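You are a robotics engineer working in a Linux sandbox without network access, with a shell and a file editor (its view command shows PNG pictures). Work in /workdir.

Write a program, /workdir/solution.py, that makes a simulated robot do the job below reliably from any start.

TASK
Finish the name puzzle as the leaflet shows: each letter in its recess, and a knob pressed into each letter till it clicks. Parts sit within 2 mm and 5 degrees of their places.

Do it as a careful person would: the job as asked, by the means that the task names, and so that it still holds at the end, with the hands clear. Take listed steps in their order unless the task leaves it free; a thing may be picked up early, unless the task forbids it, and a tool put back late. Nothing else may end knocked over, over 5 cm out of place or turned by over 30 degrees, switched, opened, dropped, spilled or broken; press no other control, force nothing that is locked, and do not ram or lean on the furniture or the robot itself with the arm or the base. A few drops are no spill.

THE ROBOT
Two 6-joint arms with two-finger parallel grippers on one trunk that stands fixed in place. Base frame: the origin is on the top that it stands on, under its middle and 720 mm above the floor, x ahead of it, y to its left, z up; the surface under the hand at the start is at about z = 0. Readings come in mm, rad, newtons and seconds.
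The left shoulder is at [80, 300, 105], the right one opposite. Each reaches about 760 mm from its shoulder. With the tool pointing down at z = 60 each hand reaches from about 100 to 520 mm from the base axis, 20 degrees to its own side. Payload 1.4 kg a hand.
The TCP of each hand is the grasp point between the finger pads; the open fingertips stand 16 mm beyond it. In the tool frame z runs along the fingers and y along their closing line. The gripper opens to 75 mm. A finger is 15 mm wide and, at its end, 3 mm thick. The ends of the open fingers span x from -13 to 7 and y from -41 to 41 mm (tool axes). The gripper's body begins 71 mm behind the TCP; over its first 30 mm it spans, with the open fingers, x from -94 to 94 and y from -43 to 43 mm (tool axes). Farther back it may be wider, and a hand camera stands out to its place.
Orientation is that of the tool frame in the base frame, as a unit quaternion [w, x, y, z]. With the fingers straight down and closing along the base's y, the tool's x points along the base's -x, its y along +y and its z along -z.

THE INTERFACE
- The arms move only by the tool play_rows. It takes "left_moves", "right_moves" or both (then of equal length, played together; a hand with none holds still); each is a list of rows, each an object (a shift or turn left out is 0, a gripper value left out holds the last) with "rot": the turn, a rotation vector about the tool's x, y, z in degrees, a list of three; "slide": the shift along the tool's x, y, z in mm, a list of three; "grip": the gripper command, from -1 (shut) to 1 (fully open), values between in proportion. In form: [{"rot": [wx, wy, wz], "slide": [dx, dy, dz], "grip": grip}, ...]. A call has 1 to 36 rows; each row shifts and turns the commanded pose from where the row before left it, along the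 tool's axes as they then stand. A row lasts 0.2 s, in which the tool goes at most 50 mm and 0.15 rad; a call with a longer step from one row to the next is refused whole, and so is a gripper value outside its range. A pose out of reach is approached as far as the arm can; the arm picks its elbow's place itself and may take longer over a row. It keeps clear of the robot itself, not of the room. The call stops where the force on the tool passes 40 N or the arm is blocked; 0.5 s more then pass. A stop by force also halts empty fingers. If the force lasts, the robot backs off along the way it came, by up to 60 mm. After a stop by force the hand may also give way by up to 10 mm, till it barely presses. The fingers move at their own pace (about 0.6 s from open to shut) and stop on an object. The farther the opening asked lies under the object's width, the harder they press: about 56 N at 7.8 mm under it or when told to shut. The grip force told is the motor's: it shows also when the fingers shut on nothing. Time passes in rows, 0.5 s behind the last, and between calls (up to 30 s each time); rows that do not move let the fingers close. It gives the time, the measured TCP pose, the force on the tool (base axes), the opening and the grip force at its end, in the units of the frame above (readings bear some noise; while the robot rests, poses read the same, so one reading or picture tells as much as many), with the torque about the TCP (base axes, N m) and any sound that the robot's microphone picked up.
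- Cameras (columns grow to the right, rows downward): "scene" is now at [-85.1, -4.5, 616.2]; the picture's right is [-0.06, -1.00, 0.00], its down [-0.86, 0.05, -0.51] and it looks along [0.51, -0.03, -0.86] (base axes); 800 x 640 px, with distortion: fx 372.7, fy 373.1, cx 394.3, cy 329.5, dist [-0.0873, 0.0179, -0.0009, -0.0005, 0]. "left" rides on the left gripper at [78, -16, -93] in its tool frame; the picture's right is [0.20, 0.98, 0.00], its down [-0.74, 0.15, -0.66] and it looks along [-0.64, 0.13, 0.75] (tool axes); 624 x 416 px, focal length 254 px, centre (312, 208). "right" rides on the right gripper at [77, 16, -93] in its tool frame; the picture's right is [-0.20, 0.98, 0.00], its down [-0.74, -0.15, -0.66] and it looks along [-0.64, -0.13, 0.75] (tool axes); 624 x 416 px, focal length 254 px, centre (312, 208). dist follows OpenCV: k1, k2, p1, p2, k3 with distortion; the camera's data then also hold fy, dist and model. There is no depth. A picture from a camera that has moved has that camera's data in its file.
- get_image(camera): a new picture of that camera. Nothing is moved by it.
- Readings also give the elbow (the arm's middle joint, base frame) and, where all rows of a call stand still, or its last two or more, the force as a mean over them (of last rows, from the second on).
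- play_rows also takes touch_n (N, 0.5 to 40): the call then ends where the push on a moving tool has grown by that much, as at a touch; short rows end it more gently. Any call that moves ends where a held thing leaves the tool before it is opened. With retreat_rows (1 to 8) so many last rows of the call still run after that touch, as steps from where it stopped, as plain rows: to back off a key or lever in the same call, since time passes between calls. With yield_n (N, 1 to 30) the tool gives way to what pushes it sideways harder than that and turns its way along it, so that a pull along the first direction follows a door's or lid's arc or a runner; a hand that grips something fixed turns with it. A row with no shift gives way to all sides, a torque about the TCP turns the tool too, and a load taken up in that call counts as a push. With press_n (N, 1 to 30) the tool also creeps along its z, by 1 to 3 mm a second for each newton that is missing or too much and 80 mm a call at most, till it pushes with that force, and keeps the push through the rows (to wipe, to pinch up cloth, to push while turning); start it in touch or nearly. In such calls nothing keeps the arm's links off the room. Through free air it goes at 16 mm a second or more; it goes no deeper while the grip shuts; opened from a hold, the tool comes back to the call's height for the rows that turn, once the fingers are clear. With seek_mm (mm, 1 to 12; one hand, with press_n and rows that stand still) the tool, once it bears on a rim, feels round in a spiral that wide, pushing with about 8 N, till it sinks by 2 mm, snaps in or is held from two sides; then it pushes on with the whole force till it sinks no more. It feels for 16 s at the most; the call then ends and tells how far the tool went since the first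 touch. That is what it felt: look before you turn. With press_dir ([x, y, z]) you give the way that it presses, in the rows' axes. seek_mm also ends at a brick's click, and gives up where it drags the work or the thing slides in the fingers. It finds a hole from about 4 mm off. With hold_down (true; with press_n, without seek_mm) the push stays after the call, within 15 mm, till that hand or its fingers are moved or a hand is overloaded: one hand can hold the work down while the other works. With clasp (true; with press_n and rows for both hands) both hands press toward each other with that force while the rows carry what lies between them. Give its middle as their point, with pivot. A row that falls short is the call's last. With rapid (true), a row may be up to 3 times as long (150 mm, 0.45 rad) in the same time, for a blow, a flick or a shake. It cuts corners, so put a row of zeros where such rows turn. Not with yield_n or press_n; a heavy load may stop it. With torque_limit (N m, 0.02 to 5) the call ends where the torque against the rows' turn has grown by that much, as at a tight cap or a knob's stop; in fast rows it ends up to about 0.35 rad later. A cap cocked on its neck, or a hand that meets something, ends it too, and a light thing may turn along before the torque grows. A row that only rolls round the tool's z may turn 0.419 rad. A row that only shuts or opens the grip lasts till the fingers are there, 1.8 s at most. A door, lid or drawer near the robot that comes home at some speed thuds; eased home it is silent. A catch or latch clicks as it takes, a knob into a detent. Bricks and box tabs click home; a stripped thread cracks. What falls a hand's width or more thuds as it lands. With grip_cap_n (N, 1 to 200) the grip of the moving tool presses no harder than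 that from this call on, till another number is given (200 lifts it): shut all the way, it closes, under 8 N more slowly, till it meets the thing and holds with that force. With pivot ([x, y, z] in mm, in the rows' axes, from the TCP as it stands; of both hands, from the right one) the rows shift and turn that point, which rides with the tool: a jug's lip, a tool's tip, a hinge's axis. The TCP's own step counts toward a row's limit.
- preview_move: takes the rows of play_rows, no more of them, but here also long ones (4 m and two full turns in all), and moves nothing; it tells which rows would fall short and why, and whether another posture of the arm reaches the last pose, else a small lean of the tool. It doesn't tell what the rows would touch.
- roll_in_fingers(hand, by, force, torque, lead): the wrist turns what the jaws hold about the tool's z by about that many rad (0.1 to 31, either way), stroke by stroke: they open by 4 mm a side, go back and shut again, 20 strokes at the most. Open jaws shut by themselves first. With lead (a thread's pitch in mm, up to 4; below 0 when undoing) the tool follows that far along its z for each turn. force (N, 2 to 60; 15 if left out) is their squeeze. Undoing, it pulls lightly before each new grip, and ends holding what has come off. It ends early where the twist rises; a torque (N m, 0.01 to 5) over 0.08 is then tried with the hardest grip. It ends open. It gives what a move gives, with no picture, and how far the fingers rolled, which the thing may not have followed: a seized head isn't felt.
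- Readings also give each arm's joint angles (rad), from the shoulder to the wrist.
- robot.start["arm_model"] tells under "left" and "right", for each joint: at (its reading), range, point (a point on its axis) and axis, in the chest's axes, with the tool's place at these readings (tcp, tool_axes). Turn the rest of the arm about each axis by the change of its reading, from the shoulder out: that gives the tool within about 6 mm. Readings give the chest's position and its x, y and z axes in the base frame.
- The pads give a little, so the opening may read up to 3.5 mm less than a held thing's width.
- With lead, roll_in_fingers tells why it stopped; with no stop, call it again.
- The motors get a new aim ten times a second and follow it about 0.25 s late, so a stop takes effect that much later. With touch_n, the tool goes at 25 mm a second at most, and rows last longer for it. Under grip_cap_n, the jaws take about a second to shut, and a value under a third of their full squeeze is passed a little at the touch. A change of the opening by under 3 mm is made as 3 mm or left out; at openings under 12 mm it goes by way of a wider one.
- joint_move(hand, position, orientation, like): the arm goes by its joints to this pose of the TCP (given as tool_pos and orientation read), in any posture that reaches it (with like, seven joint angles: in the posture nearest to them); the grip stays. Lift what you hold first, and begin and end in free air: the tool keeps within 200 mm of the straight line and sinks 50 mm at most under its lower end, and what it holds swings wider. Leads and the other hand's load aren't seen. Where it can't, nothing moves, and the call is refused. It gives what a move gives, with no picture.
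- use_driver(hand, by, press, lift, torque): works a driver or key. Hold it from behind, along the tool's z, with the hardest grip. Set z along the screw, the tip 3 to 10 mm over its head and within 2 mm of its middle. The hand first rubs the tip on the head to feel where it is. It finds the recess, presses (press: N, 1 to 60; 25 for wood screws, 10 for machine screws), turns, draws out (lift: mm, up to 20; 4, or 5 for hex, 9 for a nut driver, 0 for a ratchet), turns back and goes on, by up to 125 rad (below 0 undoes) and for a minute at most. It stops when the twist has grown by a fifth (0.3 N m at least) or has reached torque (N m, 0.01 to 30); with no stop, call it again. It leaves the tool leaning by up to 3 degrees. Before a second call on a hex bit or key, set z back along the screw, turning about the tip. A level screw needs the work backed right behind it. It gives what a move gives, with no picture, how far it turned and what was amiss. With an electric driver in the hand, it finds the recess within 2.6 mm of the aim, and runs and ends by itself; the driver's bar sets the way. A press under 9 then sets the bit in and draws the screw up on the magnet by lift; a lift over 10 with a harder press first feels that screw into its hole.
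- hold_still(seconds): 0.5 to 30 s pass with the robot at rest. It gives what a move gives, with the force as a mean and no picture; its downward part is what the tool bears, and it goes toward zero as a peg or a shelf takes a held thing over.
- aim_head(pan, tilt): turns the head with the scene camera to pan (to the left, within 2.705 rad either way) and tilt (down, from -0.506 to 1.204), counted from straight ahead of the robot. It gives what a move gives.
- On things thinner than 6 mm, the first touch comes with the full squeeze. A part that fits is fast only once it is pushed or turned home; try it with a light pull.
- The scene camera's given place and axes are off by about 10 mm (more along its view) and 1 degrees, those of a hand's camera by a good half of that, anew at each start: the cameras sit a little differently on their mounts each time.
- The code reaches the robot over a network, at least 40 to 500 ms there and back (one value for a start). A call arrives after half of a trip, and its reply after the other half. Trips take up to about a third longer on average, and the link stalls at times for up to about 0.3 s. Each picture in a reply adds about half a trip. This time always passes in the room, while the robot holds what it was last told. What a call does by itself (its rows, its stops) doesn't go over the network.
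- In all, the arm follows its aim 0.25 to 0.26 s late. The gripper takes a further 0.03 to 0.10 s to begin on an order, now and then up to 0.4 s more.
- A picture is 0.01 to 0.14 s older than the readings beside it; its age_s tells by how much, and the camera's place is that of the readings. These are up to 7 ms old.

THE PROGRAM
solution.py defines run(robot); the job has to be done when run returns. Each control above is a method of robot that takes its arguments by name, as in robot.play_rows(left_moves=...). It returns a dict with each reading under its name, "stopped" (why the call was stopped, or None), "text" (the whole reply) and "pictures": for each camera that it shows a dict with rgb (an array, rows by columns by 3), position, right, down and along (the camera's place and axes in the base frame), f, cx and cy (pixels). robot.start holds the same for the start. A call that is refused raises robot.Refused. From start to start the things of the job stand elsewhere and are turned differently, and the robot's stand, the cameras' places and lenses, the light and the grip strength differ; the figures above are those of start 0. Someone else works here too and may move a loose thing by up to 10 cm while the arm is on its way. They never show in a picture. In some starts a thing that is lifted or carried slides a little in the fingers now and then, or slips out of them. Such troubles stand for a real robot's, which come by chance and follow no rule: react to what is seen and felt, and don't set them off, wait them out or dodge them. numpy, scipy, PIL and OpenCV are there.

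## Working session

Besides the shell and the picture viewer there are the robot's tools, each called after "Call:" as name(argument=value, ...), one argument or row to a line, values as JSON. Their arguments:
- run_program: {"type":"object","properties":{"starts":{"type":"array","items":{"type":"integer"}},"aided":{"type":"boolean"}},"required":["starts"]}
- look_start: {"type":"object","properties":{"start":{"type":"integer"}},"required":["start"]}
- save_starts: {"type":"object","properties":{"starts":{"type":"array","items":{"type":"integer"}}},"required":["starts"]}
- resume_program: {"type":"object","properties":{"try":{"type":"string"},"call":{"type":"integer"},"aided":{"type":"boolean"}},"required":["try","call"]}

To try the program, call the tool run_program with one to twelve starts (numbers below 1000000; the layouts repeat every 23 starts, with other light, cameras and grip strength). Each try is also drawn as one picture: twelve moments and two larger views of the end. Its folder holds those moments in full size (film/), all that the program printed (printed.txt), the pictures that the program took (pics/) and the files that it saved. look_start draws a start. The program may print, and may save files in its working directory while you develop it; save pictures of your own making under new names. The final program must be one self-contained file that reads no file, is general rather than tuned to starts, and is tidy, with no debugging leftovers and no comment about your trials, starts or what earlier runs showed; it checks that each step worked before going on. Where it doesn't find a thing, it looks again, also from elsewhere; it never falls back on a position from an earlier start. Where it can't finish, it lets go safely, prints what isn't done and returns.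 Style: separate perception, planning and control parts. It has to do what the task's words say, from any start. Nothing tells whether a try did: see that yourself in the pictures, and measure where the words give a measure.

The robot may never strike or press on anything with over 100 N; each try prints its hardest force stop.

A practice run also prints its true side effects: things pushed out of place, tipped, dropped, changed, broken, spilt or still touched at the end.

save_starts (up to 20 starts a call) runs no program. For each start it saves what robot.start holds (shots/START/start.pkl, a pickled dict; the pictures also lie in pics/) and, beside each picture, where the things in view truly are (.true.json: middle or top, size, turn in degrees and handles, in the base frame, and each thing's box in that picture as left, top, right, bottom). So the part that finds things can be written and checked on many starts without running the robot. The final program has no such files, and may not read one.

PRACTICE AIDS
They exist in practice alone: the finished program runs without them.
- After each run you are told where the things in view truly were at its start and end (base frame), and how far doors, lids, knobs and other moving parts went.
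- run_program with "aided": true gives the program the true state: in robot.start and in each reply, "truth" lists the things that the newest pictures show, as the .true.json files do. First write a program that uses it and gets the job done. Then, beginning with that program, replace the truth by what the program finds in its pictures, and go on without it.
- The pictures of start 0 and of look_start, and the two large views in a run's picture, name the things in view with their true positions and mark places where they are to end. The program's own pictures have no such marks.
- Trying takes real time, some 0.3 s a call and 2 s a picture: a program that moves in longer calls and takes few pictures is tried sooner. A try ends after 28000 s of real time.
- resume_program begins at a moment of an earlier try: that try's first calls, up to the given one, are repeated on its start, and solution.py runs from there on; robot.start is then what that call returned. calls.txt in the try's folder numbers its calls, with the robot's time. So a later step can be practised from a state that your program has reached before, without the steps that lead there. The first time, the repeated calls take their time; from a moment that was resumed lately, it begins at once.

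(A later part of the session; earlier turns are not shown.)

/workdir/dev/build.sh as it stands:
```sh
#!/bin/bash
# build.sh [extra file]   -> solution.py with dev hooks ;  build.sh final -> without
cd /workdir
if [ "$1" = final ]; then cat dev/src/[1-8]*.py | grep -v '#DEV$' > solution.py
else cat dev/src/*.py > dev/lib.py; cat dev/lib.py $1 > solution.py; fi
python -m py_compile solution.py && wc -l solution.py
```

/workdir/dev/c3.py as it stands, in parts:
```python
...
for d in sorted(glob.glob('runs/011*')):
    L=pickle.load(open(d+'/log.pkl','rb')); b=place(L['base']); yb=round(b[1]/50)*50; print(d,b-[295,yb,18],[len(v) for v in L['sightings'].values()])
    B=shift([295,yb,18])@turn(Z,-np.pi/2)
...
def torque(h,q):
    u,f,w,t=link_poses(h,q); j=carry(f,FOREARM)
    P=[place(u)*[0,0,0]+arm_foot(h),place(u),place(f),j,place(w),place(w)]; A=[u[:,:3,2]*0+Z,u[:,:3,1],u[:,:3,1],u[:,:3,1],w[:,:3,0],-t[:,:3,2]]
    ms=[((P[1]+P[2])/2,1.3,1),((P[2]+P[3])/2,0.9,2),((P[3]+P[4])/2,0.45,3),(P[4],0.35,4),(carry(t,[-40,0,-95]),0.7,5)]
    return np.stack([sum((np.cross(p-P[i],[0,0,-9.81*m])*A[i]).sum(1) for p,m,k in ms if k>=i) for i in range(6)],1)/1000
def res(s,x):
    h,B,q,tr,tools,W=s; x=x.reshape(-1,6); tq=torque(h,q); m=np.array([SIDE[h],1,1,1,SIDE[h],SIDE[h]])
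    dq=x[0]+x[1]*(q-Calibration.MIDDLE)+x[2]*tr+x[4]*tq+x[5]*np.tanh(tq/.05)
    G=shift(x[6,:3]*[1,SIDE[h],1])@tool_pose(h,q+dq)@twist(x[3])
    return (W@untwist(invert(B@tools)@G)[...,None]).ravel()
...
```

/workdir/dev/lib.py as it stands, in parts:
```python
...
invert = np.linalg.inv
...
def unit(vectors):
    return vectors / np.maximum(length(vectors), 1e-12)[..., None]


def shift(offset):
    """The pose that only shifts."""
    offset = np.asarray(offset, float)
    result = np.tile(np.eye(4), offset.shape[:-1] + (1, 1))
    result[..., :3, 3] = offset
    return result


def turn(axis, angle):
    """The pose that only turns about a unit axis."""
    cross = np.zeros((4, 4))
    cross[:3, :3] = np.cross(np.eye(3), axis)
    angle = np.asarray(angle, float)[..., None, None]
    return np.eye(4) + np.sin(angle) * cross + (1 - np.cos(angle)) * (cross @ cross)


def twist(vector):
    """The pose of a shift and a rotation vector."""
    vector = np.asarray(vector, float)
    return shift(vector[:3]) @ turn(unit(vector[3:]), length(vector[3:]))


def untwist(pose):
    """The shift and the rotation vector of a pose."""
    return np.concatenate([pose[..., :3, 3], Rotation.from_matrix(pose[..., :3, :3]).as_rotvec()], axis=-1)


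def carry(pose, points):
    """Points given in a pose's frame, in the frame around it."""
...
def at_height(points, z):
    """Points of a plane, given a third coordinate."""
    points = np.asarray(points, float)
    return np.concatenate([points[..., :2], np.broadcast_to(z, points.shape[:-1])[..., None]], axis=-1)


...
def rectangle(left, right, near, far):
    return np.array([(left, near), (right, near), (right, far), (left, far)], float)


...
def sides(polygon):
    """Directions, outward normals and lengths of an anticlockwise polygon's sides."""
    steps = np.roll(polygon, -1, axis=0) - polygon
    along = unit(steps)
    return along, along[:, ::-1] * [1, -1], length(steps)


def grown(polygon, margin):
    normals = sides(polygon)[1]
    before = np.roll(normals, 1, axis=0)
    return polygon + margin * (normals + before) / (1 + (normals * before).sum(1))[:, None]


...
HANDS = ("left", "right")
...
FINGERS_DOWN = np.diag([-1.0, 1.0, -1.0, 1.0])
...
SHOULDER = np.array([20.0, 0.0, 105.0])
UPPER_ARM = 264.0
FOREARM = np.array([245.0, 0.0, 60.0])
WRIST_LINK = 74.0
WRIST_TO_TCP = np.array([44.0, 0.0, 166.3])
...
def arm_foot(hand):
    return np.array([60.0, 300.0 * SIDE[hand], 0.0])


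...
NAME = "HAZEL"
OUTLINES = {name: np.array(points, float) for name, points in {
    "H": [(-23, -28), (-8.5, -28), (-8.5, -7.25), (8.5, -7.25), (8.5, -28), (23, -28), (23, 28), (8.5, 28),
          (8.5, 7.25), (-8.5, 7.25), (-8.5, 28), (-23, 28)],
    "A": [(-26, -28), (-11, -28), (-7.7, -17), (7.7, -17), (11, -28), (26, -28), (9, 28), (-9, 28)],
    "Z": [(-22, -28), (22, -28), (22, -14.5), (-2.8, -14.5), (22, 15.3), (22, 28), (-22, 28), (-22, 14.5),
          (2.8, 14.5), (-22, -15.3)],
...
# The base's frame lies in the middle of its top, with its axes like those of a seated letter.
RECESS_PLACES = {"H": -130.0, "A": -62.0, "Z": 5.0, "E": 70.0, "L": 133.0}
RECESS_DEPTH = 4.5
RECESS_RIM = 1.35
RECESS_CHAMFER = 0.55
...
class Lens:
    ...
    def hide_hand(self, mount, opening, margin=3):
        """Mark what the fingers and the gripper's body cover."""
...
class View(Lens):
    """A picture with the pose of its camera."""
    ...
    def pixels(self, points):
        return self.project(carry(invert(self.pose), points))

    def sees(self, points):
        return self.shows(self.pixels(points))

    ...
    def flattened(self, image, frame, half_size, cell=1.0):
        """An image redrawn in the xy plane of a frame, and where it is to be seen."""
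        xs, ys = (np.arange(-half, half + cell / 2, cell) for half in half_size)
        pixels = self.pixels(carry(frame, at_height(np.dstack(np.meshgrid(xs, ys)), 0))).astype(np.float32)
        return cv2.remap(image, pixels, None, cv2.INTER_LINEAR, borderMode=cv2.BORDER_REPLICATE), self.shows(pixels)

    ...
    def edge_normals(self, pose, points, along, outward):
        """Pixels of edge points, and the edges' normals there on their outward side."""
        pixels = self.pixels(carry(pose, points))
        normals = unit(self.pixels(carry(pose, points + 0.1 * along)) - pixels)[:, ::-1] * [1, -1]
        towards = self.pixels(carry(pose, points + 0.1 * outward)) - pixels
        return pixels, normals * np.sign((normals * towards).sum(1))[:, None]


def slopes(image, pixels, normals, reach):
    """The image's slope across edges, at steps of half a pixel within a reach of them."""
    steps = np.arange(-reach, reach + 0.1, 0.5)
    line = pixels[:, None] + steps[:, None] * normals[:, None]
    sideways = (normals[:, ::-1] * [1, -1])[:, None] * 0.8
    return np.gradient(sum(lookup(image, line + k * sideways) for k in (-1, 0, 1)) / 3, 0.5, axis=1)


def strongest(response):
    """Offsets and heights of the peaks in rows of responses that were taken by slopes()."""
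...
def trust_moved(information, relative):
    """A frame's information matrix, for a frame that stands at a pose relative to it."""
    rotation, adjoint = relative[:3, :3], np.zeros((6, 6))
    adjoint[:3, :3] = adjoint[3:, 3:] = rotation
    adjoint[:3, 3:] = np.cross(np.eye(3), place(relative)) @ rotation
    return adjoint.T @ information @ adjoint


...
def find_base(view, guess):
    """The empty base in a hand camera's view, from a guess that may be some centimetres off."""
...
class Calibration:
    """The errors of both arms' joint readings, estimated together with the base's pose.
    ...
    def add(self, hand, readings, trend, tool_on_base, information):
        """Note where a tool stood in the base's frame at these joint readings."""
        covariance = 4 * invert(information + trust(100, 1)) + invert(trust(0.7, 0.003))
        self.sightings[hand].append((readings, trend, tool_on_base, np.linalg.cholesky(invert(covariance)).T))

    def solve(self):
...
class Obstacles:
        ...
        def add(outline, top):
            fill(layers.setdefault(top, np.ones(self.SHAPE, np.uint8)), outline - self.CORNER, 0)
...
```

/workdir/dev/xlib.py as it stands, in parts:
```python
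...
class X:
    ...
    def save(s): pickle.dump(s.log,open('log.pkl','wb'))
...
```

```bash
cd /workdir; cat > dev/c4.py <<'E'
exec(open('dev/c3.py').read().split('def res(')[0].replace("print(d,b-[295,yb,18],[len(v) for v in L['sightings'].values()])","pass"))
def res(s,x):
    h,B,q,tr,tools,W=s; x=x.reshape(-1,6); tq=torque(h,q)
    q=q+x[0]+x[1]*(q-Calibration.MIDDLE)+x[2]*tr+x[3]*tq+x[4]*np.tanh(tq/.05)+x[12]*np.sin(q*2)+x[13]*np.cos(q*2)
    y,sh,el,pi,si,ro=q.T
    G=shift(arm_foot(h))@twist(x[5])@turn(Z,y)@shift(SHOULDER)@twist(x[6])@turn(Y,sh)@shift(UPPER_ARM*Z)@twist(x[7])@turn(Y,el-np.pi/2)@shift(FOREARM)@twist(x[8])@turn(Y,pi-np.pi/2)@shift(-WRIST_LINK*Z)@twist(x[9])@turn(X,si)@twist(x[10])@turn(Z,ro)@FINGERS_DOWN@shift(WRIST_TO_TCP)@twist(x[11])
    return (W@untwist(invert(B@tools)@G)[...,None]).ravel()
N=84; Js=[];Rs=[]
for s in S:
    x=np.zeros(N); 
    for it in range(2):
        r=res(s,x); J=np.array([(res(s,x+1e-6*e)-r)/1e-6 for e in np.eye(N)]).T
        if it==0: x[:6]=np.linalg.lstsq(J[:,:6],-r,rcond=None)[0]
    Js.append(J); Rs.append(r-J@x)
G={'off':np.arange(6),'gain':6+np.arange(6),'play':12+np.arange(6),'sag':18+np.arange(6),'step':24+np.arange(6),'footxy':[30,31],'footz':[32],'foottilt':[33,34],'linkt':[36+6*k+i for k in range(5) for i in range(3)],'linkr':[39+6*k+i for k in range(5) for i in range(3)],'toolt':[66,67,68],'toolr':[69,70,71],'ecc':np.arange(72,84)}
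U={'off':.02,'gain':.005,'play':.001,'sag':.001,'step':.002,'footxy':1.5,'footz':1,'foottilt':.003,'linkt':.5,'linkr':.002,'toolt':1,'toolr':.003,'ecc':.003}
def vecs(p):
    v=np.zeros((2,N))
    for i,k in enumerate(G): v[0,G[k]]=U[k]*np.exp(p[i]); v[1,G[k]]=U[k]*np.exp(p[13+i])
    return v
def evid(p,show=False):
    sh,own=vecs(p); H=np.eye(N);b=np.zeros(N);c=0;ld=0
    for J,r in zip(Js,Rs):
        C=np.diag(np.tile(np.exp(2*np.repeat(p[26:28],3)),7))+(J*own)@(J*own).T; Ci=invert(C); A=J*sh; H+=A.T@Ci@A; b+=A.T@Ci@r; c+=r@Ci@r; ld+=np.linalg.slogdet(C)[1]
    x=np.linalg.solve(H,b)
    if show: 
        k=np.full((14,6),57.3); k[5:12,:3]=1; print((-x*sh).reshape(-1,6)*k)
    return c-b@x+ld+np.linalg.slogdet(H)[1]
from scipy.optimize import minimize
r=minimize(evid,np.zeros(28),method='L-BFGS-B',bounds=[(-4,3)]*28,options=dict(maxiter=40)); p=r.x; print(r.fun,np.exp(p[26:]))
for i,k in enumerate(G): print(k,'shared %.4f own %.4f'%(U[k]*np.exp(p[i]),U[k]*np.exp(p[13+i])))
evid(p,True)
E
OMP_NUM_THREADS=1 python dev/c4.py
```

```text
673.40124194456 [0.42 0.32]
off shared 0.0005 own 0.0262
gain shared 0.0001 own 0.0001
play shared 0.0013 own 0.0002
sag shared 0.0027 own 0.0000
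step shared 0.0020 own 0.0000
footxy shared 0.3386 own 7.9907
footz shared 0.5752 own 1.0273
foottilt shared 0.0102 own 0.0054
linkt shared 2.0823 own 0.0532
linkr shared 0.0000 own 0.0012
toolt shared 0.4772 own 0.4149
toolr shared 0.0014 own 0.0017
ecc shared 0.0001 own 0.0006
[[ 0.    0.    0.    0.   -0.    0.  ]
 [-0.   -0.    0.   -0.   -0.    0.  ]
 [-0.18 -0.03 -0.   -0.02 -0.02 -0.06]
 [-0.    0.04  0.06  0.23  0.11 -0.01]
 [-0.   -0.03  0.01  0.13  0.09 -0.12]
 [ 0.02 -0.    0.06  0.05 -0.8  -0.  ]
 [-0.93  0.04  0.77  0.    0.    0.  ]
 [ 0.18  0.04  3.94 -0.    0.    0.  ]
 [ 3.87  0.04  1.4  -0.    0.    0.  ]
 [-0.06  0.04 -2.3  -0.    0.    0.  ]
 [-0.06 -0.13  1.26 -0.    0.    0.  ]
 [ 0.67  0.08 -0.07  0.1  -0.06 -0.01]
 [-0.   -0.   -0.    0.   -0.   -0.  ]
 [ 0.   -0.    0.   -0.   -0.    0.  ]]
```

```bash
cd /workdir; cat > dev/r1.py <<'E'
import sys; sys.path.insert(0,'/workdir/dev')
from lib import *
import glob
from PIL import Image, ImageDraw
F=[]
for d in sorted(glob.glob('runs/011*')):
    L=pickle.load(open(d+'/log.pkl','rb'))
    for l in L['views'][1:15]:
        v=View(l['picture'],l['pose']); v.hide_hand(l['mount'],l['opening']); f=find_base(v,L['base'])
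        if f.support>.9: F.append((l,f.pose))
pickle.dump(F,open('dev/basefits2.pkl','wb')); print(len(F))
ims=[]
for z in (0,-2):
    A=0;W=0
    for l,B in F:
        v=View(l['picture'],l['pose']); v.hide_hand(l['mount'],l['opening'])
        im,seen=v.flattened(v.rgb,B@shift([0,0,z]),(200,66),.2); im=im/np.median(im[seen]); A=A+im*seen[...,None]; W=W+seen
    im=Image.fromarray(np.clip(A/W[...,None]*170,0,255).astype('u1')[::-1]); dr=ImageDraw.Draw(im)
    for u in range(-200,201,10):
        dr.line([(u+200)*5,0,(u+200)*5,6],fill='red'); dr.text(((u+200)*5-8,7),str(u),fill='red')
    for w in range(-60,61,10): dr.line([0,(66-w)*5,6,(66-w)*5],fill='red'); dr.text((8,(66-w)*5-5),str(w),fill='red')
    if z==0: dr.rectangle([25*5,20*5,375*5,112*5],outline='cyan')
    ims.append(np.array(im))
Image.fromarray(np.vstack(ims)).save('dev/m1.png')
E
python dev/r1.py
```

```text
112
```

View /workdir/dev/m1.png

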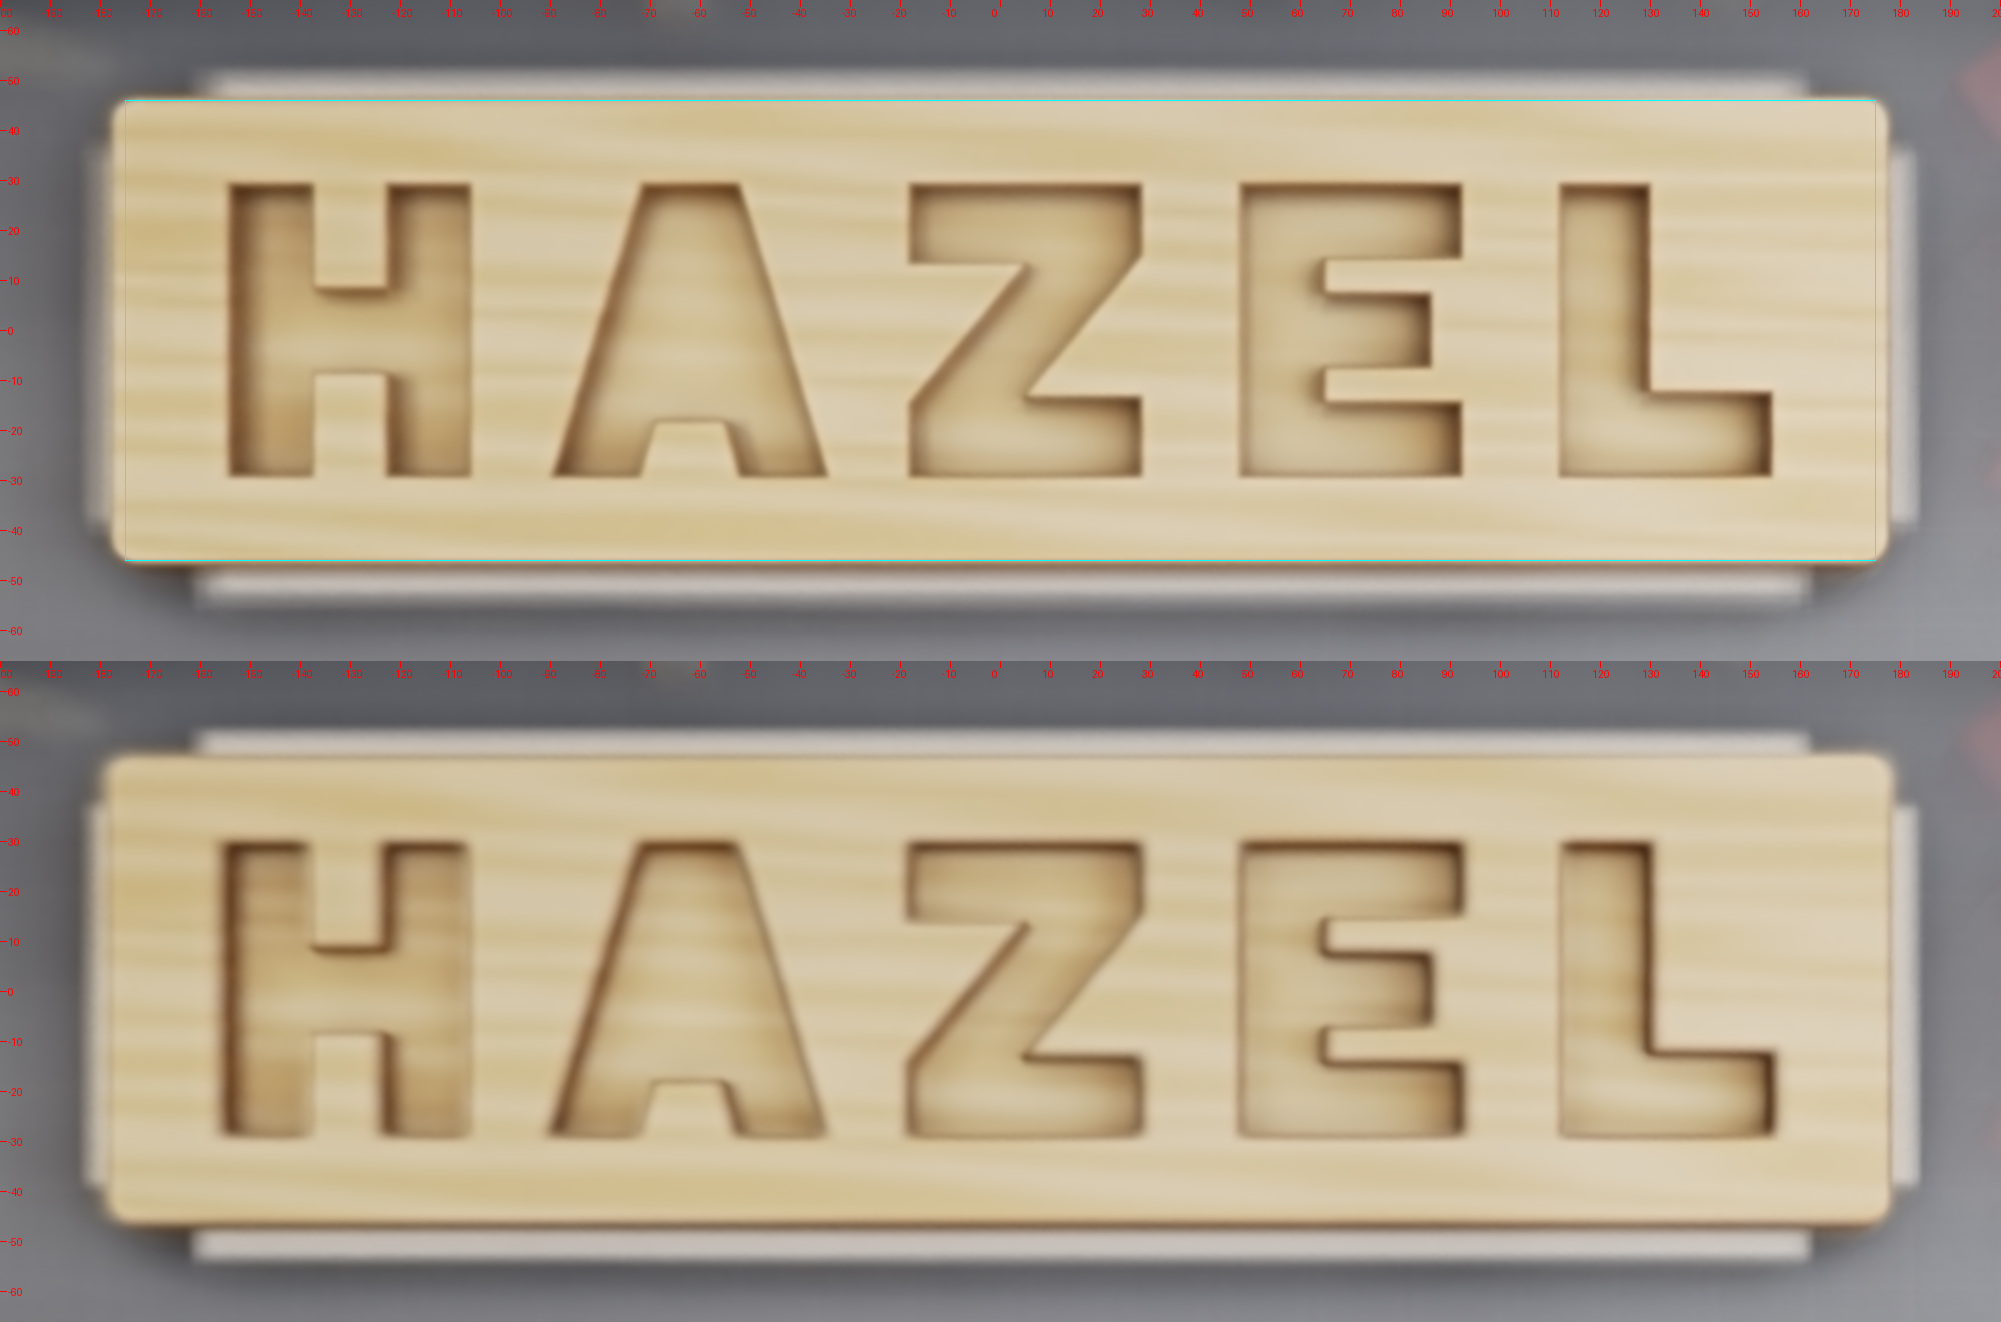

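```bash
cd /workdir; cat > dev/r2.py <<'E'
import sys; sys.path.insert(0,'/workdir/dev')
from lib import *
F=pickle.load(open('dev/basefits2.pkl','rb'))
V=[]
for l,B in F:
    v=View(l['picture'],l['pose']); v.hide_hand(l['mount'],l['opening']); V.append((v,B))
def edge(P,n,z,sign,reach=2.5,ch=2,minst=-9):
    # median outward offset in mm (old scale) vs steepness
    rows=[]
    al=np.tile([-n[1],n[0],0],(len(P),1)); out=np.tile([*n,0],(len(P),1)); P=at_height(P,z)
    for v,B in V:
        ok=v.sees(carry(B,P))
        if ok.sum()<3: continue
        px,nn=v.edge_normals(B,P[ok],al[ok],out[ok]); k=((v.pixels(carry(B,P[ok]+out[ok]))-px)*nn).sum(1).mean()
        o,pk=strongest(sign*slopes(v.smooth[...,ch],px,nn,reach+1).mean(0,keepdims=True)); e=carry(invert(B),v.eye); st=((e[:2]-P[:,:2].mean(0))@n)/e[2]
        if pk[0]>5 and k>.7 and st>minst: rows.append((o[0]/k,st,k))
    return np.array(rows)
t=np.linspace(-30,30,20)
for nm,P,n in (('left',np.c_[t*0-177.5,t],(-1,0)),('right',np.c_[t*0+177.5,t],(1,0)),('near',np.c_[t*4,t*0-46.7],(0,-1)),('far',np.c_[t*4,t*0+46.7],(0,1))):
    r=edge(P,np.array(n,float),0,-1,2,0,0.15); print(nm,len(r),len(r) and np.median(r[:,0]))
for k in NAME:
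    rim=grown(OUTLINES[k],RECESS_RIM)+[RECESS_PLACES[k],0]; al,no,ln=sides(rim); lines=[]
    for c,a,n,L in zip(rim,al,no,ln):
        o=[]
        for t in (np.linspace(2.5,L/2,6),np.linspace(L/2,L-2.5,6)):
            r=edge(c+t[:,None]*a,n,0,1); r=r[(r[:,1]<-.55)|(r[:,1]>0)]; o.append(c+t.mean()*a+n*np.median(r[:,0]))
        if L<25 or abs(a[0]*a[1])<1e-3: m=((o[0]+o[1])/2); lines.append((m,a))
        else: lines.append((o[0],unit(o[1]-o[0])))
    pts=[]
    for (p,a),(q,b) in zip(lines[-1:]+lines[:-1],lines): s=np.linalg.solve(np.c_[a,-b],q-p); pts.append(p+s[0]*a)
    pts=np.array(pts)/1.0148; c=(pts.min(0)+pts.max(0))/2; print(k,c,np.ptp(pts,axis=0),np.round(grown(pts-c,-.93),2).tolist())
E
python dev/r2.py
```

```text
left 0 0
right 3 -0.1484339314518727
near 41 -0.17124367245726232
far 1 -0.48266788335152133
H [-128.08   -0.01] [47.84 57.86] [[-22.99, -27.93], [-8.06, -27.93], [-8.06, -7.89], [7.98, -7.89], [7.98, -28.0], [22.99, -28.0], [22.99, 27.86], [8.06, 27.86], [8.06, 7.56], [-8.08, 7.56], [-8.08, 28.0], [-22.99, 28.0]]
A [-61.09  -0.03] [54.7  57.98] [[-26.09, -27.96], [-10.6, -27.96], [-7.49, -17.6], [7.36, -17.6], [10.5, -28.06], [26.1, -28.06], [9.08, 28.06], [-8.84, 28.06]]
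Z [ 4.9  -0.13] [45.99 58.01] [[-22.07, -28.08], [22.06, -28.08], [22.06, -13.73], [-1.93, -13.73], [22.07, 15.03], [22.07, 28.08], [-21.96, 28.08], [-21.96, 14.07], [2.04, 14.07], [-22.07, -14.56]]
E [68.92 -0.02] [44.14 57.99] [[-21.14, -28.07], [21.08, -28.07], [21.08, -14.75], [-5.79, -14.75], [-5.79, -6.73], [15.09, -6.73], [15.09, 6.54], [-5.78, 6.54], [-5.78, 14.64], [21.14, 14.64], [21.14, 28.07], [-21.14, 28.07]]
L [130.98  -0.21] [42.15 57.85] [[-20.15, -28.0], [20.15, -28.0], [20.15, -12.59], [-3.86, -12.59], [-3.86, 28.0], [-20.15, 28.0]]
```

```bash
cd /workdir; python - <<'E'
import re
s=open('dev/src/20_models.py').read()
a=s.index('    "H": [(-23'); b=s.index('HOLES =')
s=s[:a]+'''    "H": [(-23, -28), (-8, -28), (-8, -7.6), (8, -7.6), (8, -28), (23, -28), (23, 28), (8, 28), (8, 7.6), (-8, 7.6),
          (-8, 28), (-23, 28)],
    "A": [(-26, -28), (-10.6, -28), (-7.4, -17.6), (7.4, -17.6), (10.6, -28), (26, -28), (9, 28), (-9, 28)],
    "Z": [(-22, -28), (22, -28), (22, -14), (-2, -14), (22, 14.8), (22, 28), (-22, 28), (-22, 14), (2, 14), (-22, -14.8)],
    "E": [(-21, -28), (21, -28), (21, -14.8), (-6, -14.8), (-6, -6.6), (15, -6.6), (15, 6.6), (-6, 6.6), (-6, 14.8),
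          (21, 14.8), (21, 28), (-21, 28)],
    "L": [(-20, -28), (20, -28), (20, -12.8), (-4, -12.8), (-4, 28), (-20, 28)]}.items()}
'''+s[b:]
s=s.replace('{"H": -130.0, "A": -62.0, "Z": 5.0, "E": 70.0, "L": 133.0}','{"H": -128.0, "A": -61.0, "Z": 5.0, "E": 69.0, "L": 131.0}').replace('RECESS_RIM = 1.35','RECESS_RIM = 0.95').replace('RECESS_DEPTH = 4.5','RECESS_DEPTH = 4.25')
open('dev/src/20_models.py','w').write(s)
E
dev/build.sh; cat > dev/r3.py <<'E'
import sys; sys.path.insert(0,'/workdir/dev')
from lib import *
import glob
for d in sorted(glob.glob('runs/011*')):
    L=pickle.load(open(d+'/log.pkl','rb')); new={h:[] for h in HANDS}; C=Calibration(L['rough'])
    for l in L['views'][1:15]:
        h=l['hand']; v=View(l['picture'],l['pose']); v.hide_hand(l['mount'],l['opening']); f=find_base(v,L['base']); tool=l['pose']@invert(l['mount'])
        q,tr,_,_=L['sightings'][h][len(C.sightings[h])]; tb=invert(f.pose)@tool; C.add(h,q,tr,tb,trust_moved(f.information,tb))
    pickle.dump(dict(base=L['base'],sightings=C.sightings,rough=L['rough']),open(d+'/sight.pkl','wb'))
E
python dev/r3.py; sed -i "s|d+'/log.pkl'|d+'/sight.pkl'|" dev/c3.py; cat >> dev/c4.py <<'E'
sh,own=vecs(p); sg=np.hypot(sh,own)
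for s,J,r0 in zip(S,Js,Rs):
    C=np.diag(np.tile(np.exp(2*np.repeat(p[26:28],3)),7))+(J*sg)@(J*sg).T; x=-sg*((J*sg).T@np.linalg.solve(C,r0)); print(s[0],x[:6]*57,x[30:33],x[33:35]*57)
E
OMP_NUM_THREADS=1 python dev/c4.py
```

```text
1180 solution.py
588.8765726117597 [0.41 0.3 ]
off shared 0.0005 own 0.0262
gain shared 0.0001 own 0.0003
play shared 0.0014 own 0.0002
sag shared 0.0028 own 0.0000
step shared 0.0017 own 0.0001
footxy shared 1.9500 own 7.1540
footz shared 0.8871 own 1.2101
foottilt shared 0.0121 own 0.0048
linkt shared 0.0196 own 0.0248
linkr shared 0.0000 own 0.0012
toolt shared 1.1137 own 0.3172
toolr shared 0.0015 own 0.0018
ecc shared 0.0001 own 0.0007
[[ 0.    0.    0.    0.   -0.    0.  ]
 [-0.   -0.    0.    0.   -0.   -0.  ]
 [-0.18 -0.03 -0.   -0.01 -0.04 -0.06]
 [-0.    0.04  0.04  0.22  0.19 -0.01]
 [-0.   -0.03  0.01  0.14  0.09 -0.07]
 [ 2.17  0.27 -0.79  0.07 -0.91 -0.  ]
 [-0.    0.   -0.   -0.    0.   -0.  ]
 [-0.    0.   -0.   -0.    0.   -0.  ]
 [ 0.    0.    0.    0.    0.    0.  ]
 [-0.    0.   -0.   -0.   -0.   -0.  ]
 [-0.    0.    0.   -0.    0.    0.  ]
 [-1.13  0.07 -1.48  0.09 -0.08 -0.01]
 [-0.   -0.   -0.    0.   -0.    0.  ]
 [ 0.    0.    0.   -0.   -0.    0.  ]]
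left [-0.09 -0.55  0.63  4.87 -0.56  4.08] [21.53  8.53 -1.13] [ 0.26 -0.22]
right [ 0.9  -0.06  0.09  1.16 -2.63  1.14] [ 7.21  1.83 -0.06] [-0.05 -0.44]
left [-0.59  0.12  0.08  2.93  2.34  2.39] [15.3  -0.03 -1.15] [ 0.36 -0.86]
right [-0.11 -0.18 -0.38  1.6   0.55 -1.68] [ 8.65 -3.19 -0.79] [-0.56 -0.51]
left [ 0.48 -0.02 -0.06 -2.14 -2.09 -3.29] [-5.82  0.55  0.13] [ 0.47 -0.99]
right [ 1.11  0.28  0.19  1.09 -3.7  -0.2 ] [ 9.06  2.34 -0.52] [-0.04 -0.84]
left [ 0.17 -0.45  0.09  1.09  0.1   1.25] [4.21 2.54 0.07] [ 1.22 -0.83]
right [-0.04  0.39  0.    0.73  0.34 -1.31] [ 7.39 -2.93  0.57] [-0.47 -0.92]
left [ 0.49  0.2  -0.45 -0.62 -1.76  1.99] [-3.17  4.77 -0.25] [ 0.18 -0.62]
right [ 0.57 -0.   -0.48 -3.56 -1.98 -0.21] [-12.58   0.38   0.13] [ 0.12 -0.89]
left [-0.31  0.25  0.1   0.46  0.63 -0.68] [ 1.84  0.27 -1.58] [ 0.11 -0.7 ]
right [ 0.41 -0.89 -0.02 -3.96 -0.6  -1.68] [-14.15  -3.21   0.8 ] [-0.44 -0.52]
left [ 0.26 -0.32  0.05  0.87 -0.83  1.97] [ 5.24  1.32 -0.77] [ 0.02 -0.38]
right [-0.56  0.74 -0.22  1.47  1.86  1.42] [ 7.66 -3.72 -1.02] [-0.37 -1.01]
left [-0.49  0.31  0.14 -1.16  2.93 -0.28] [-1.64 -4.19  0.62] [-0.11 -0.95]
right [ 0.25  0.6  -0.18 -0.4  -1.26 -3.2 ] [-1.21 -1.8  -0.6 ] [-0.08 -1.29]
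```

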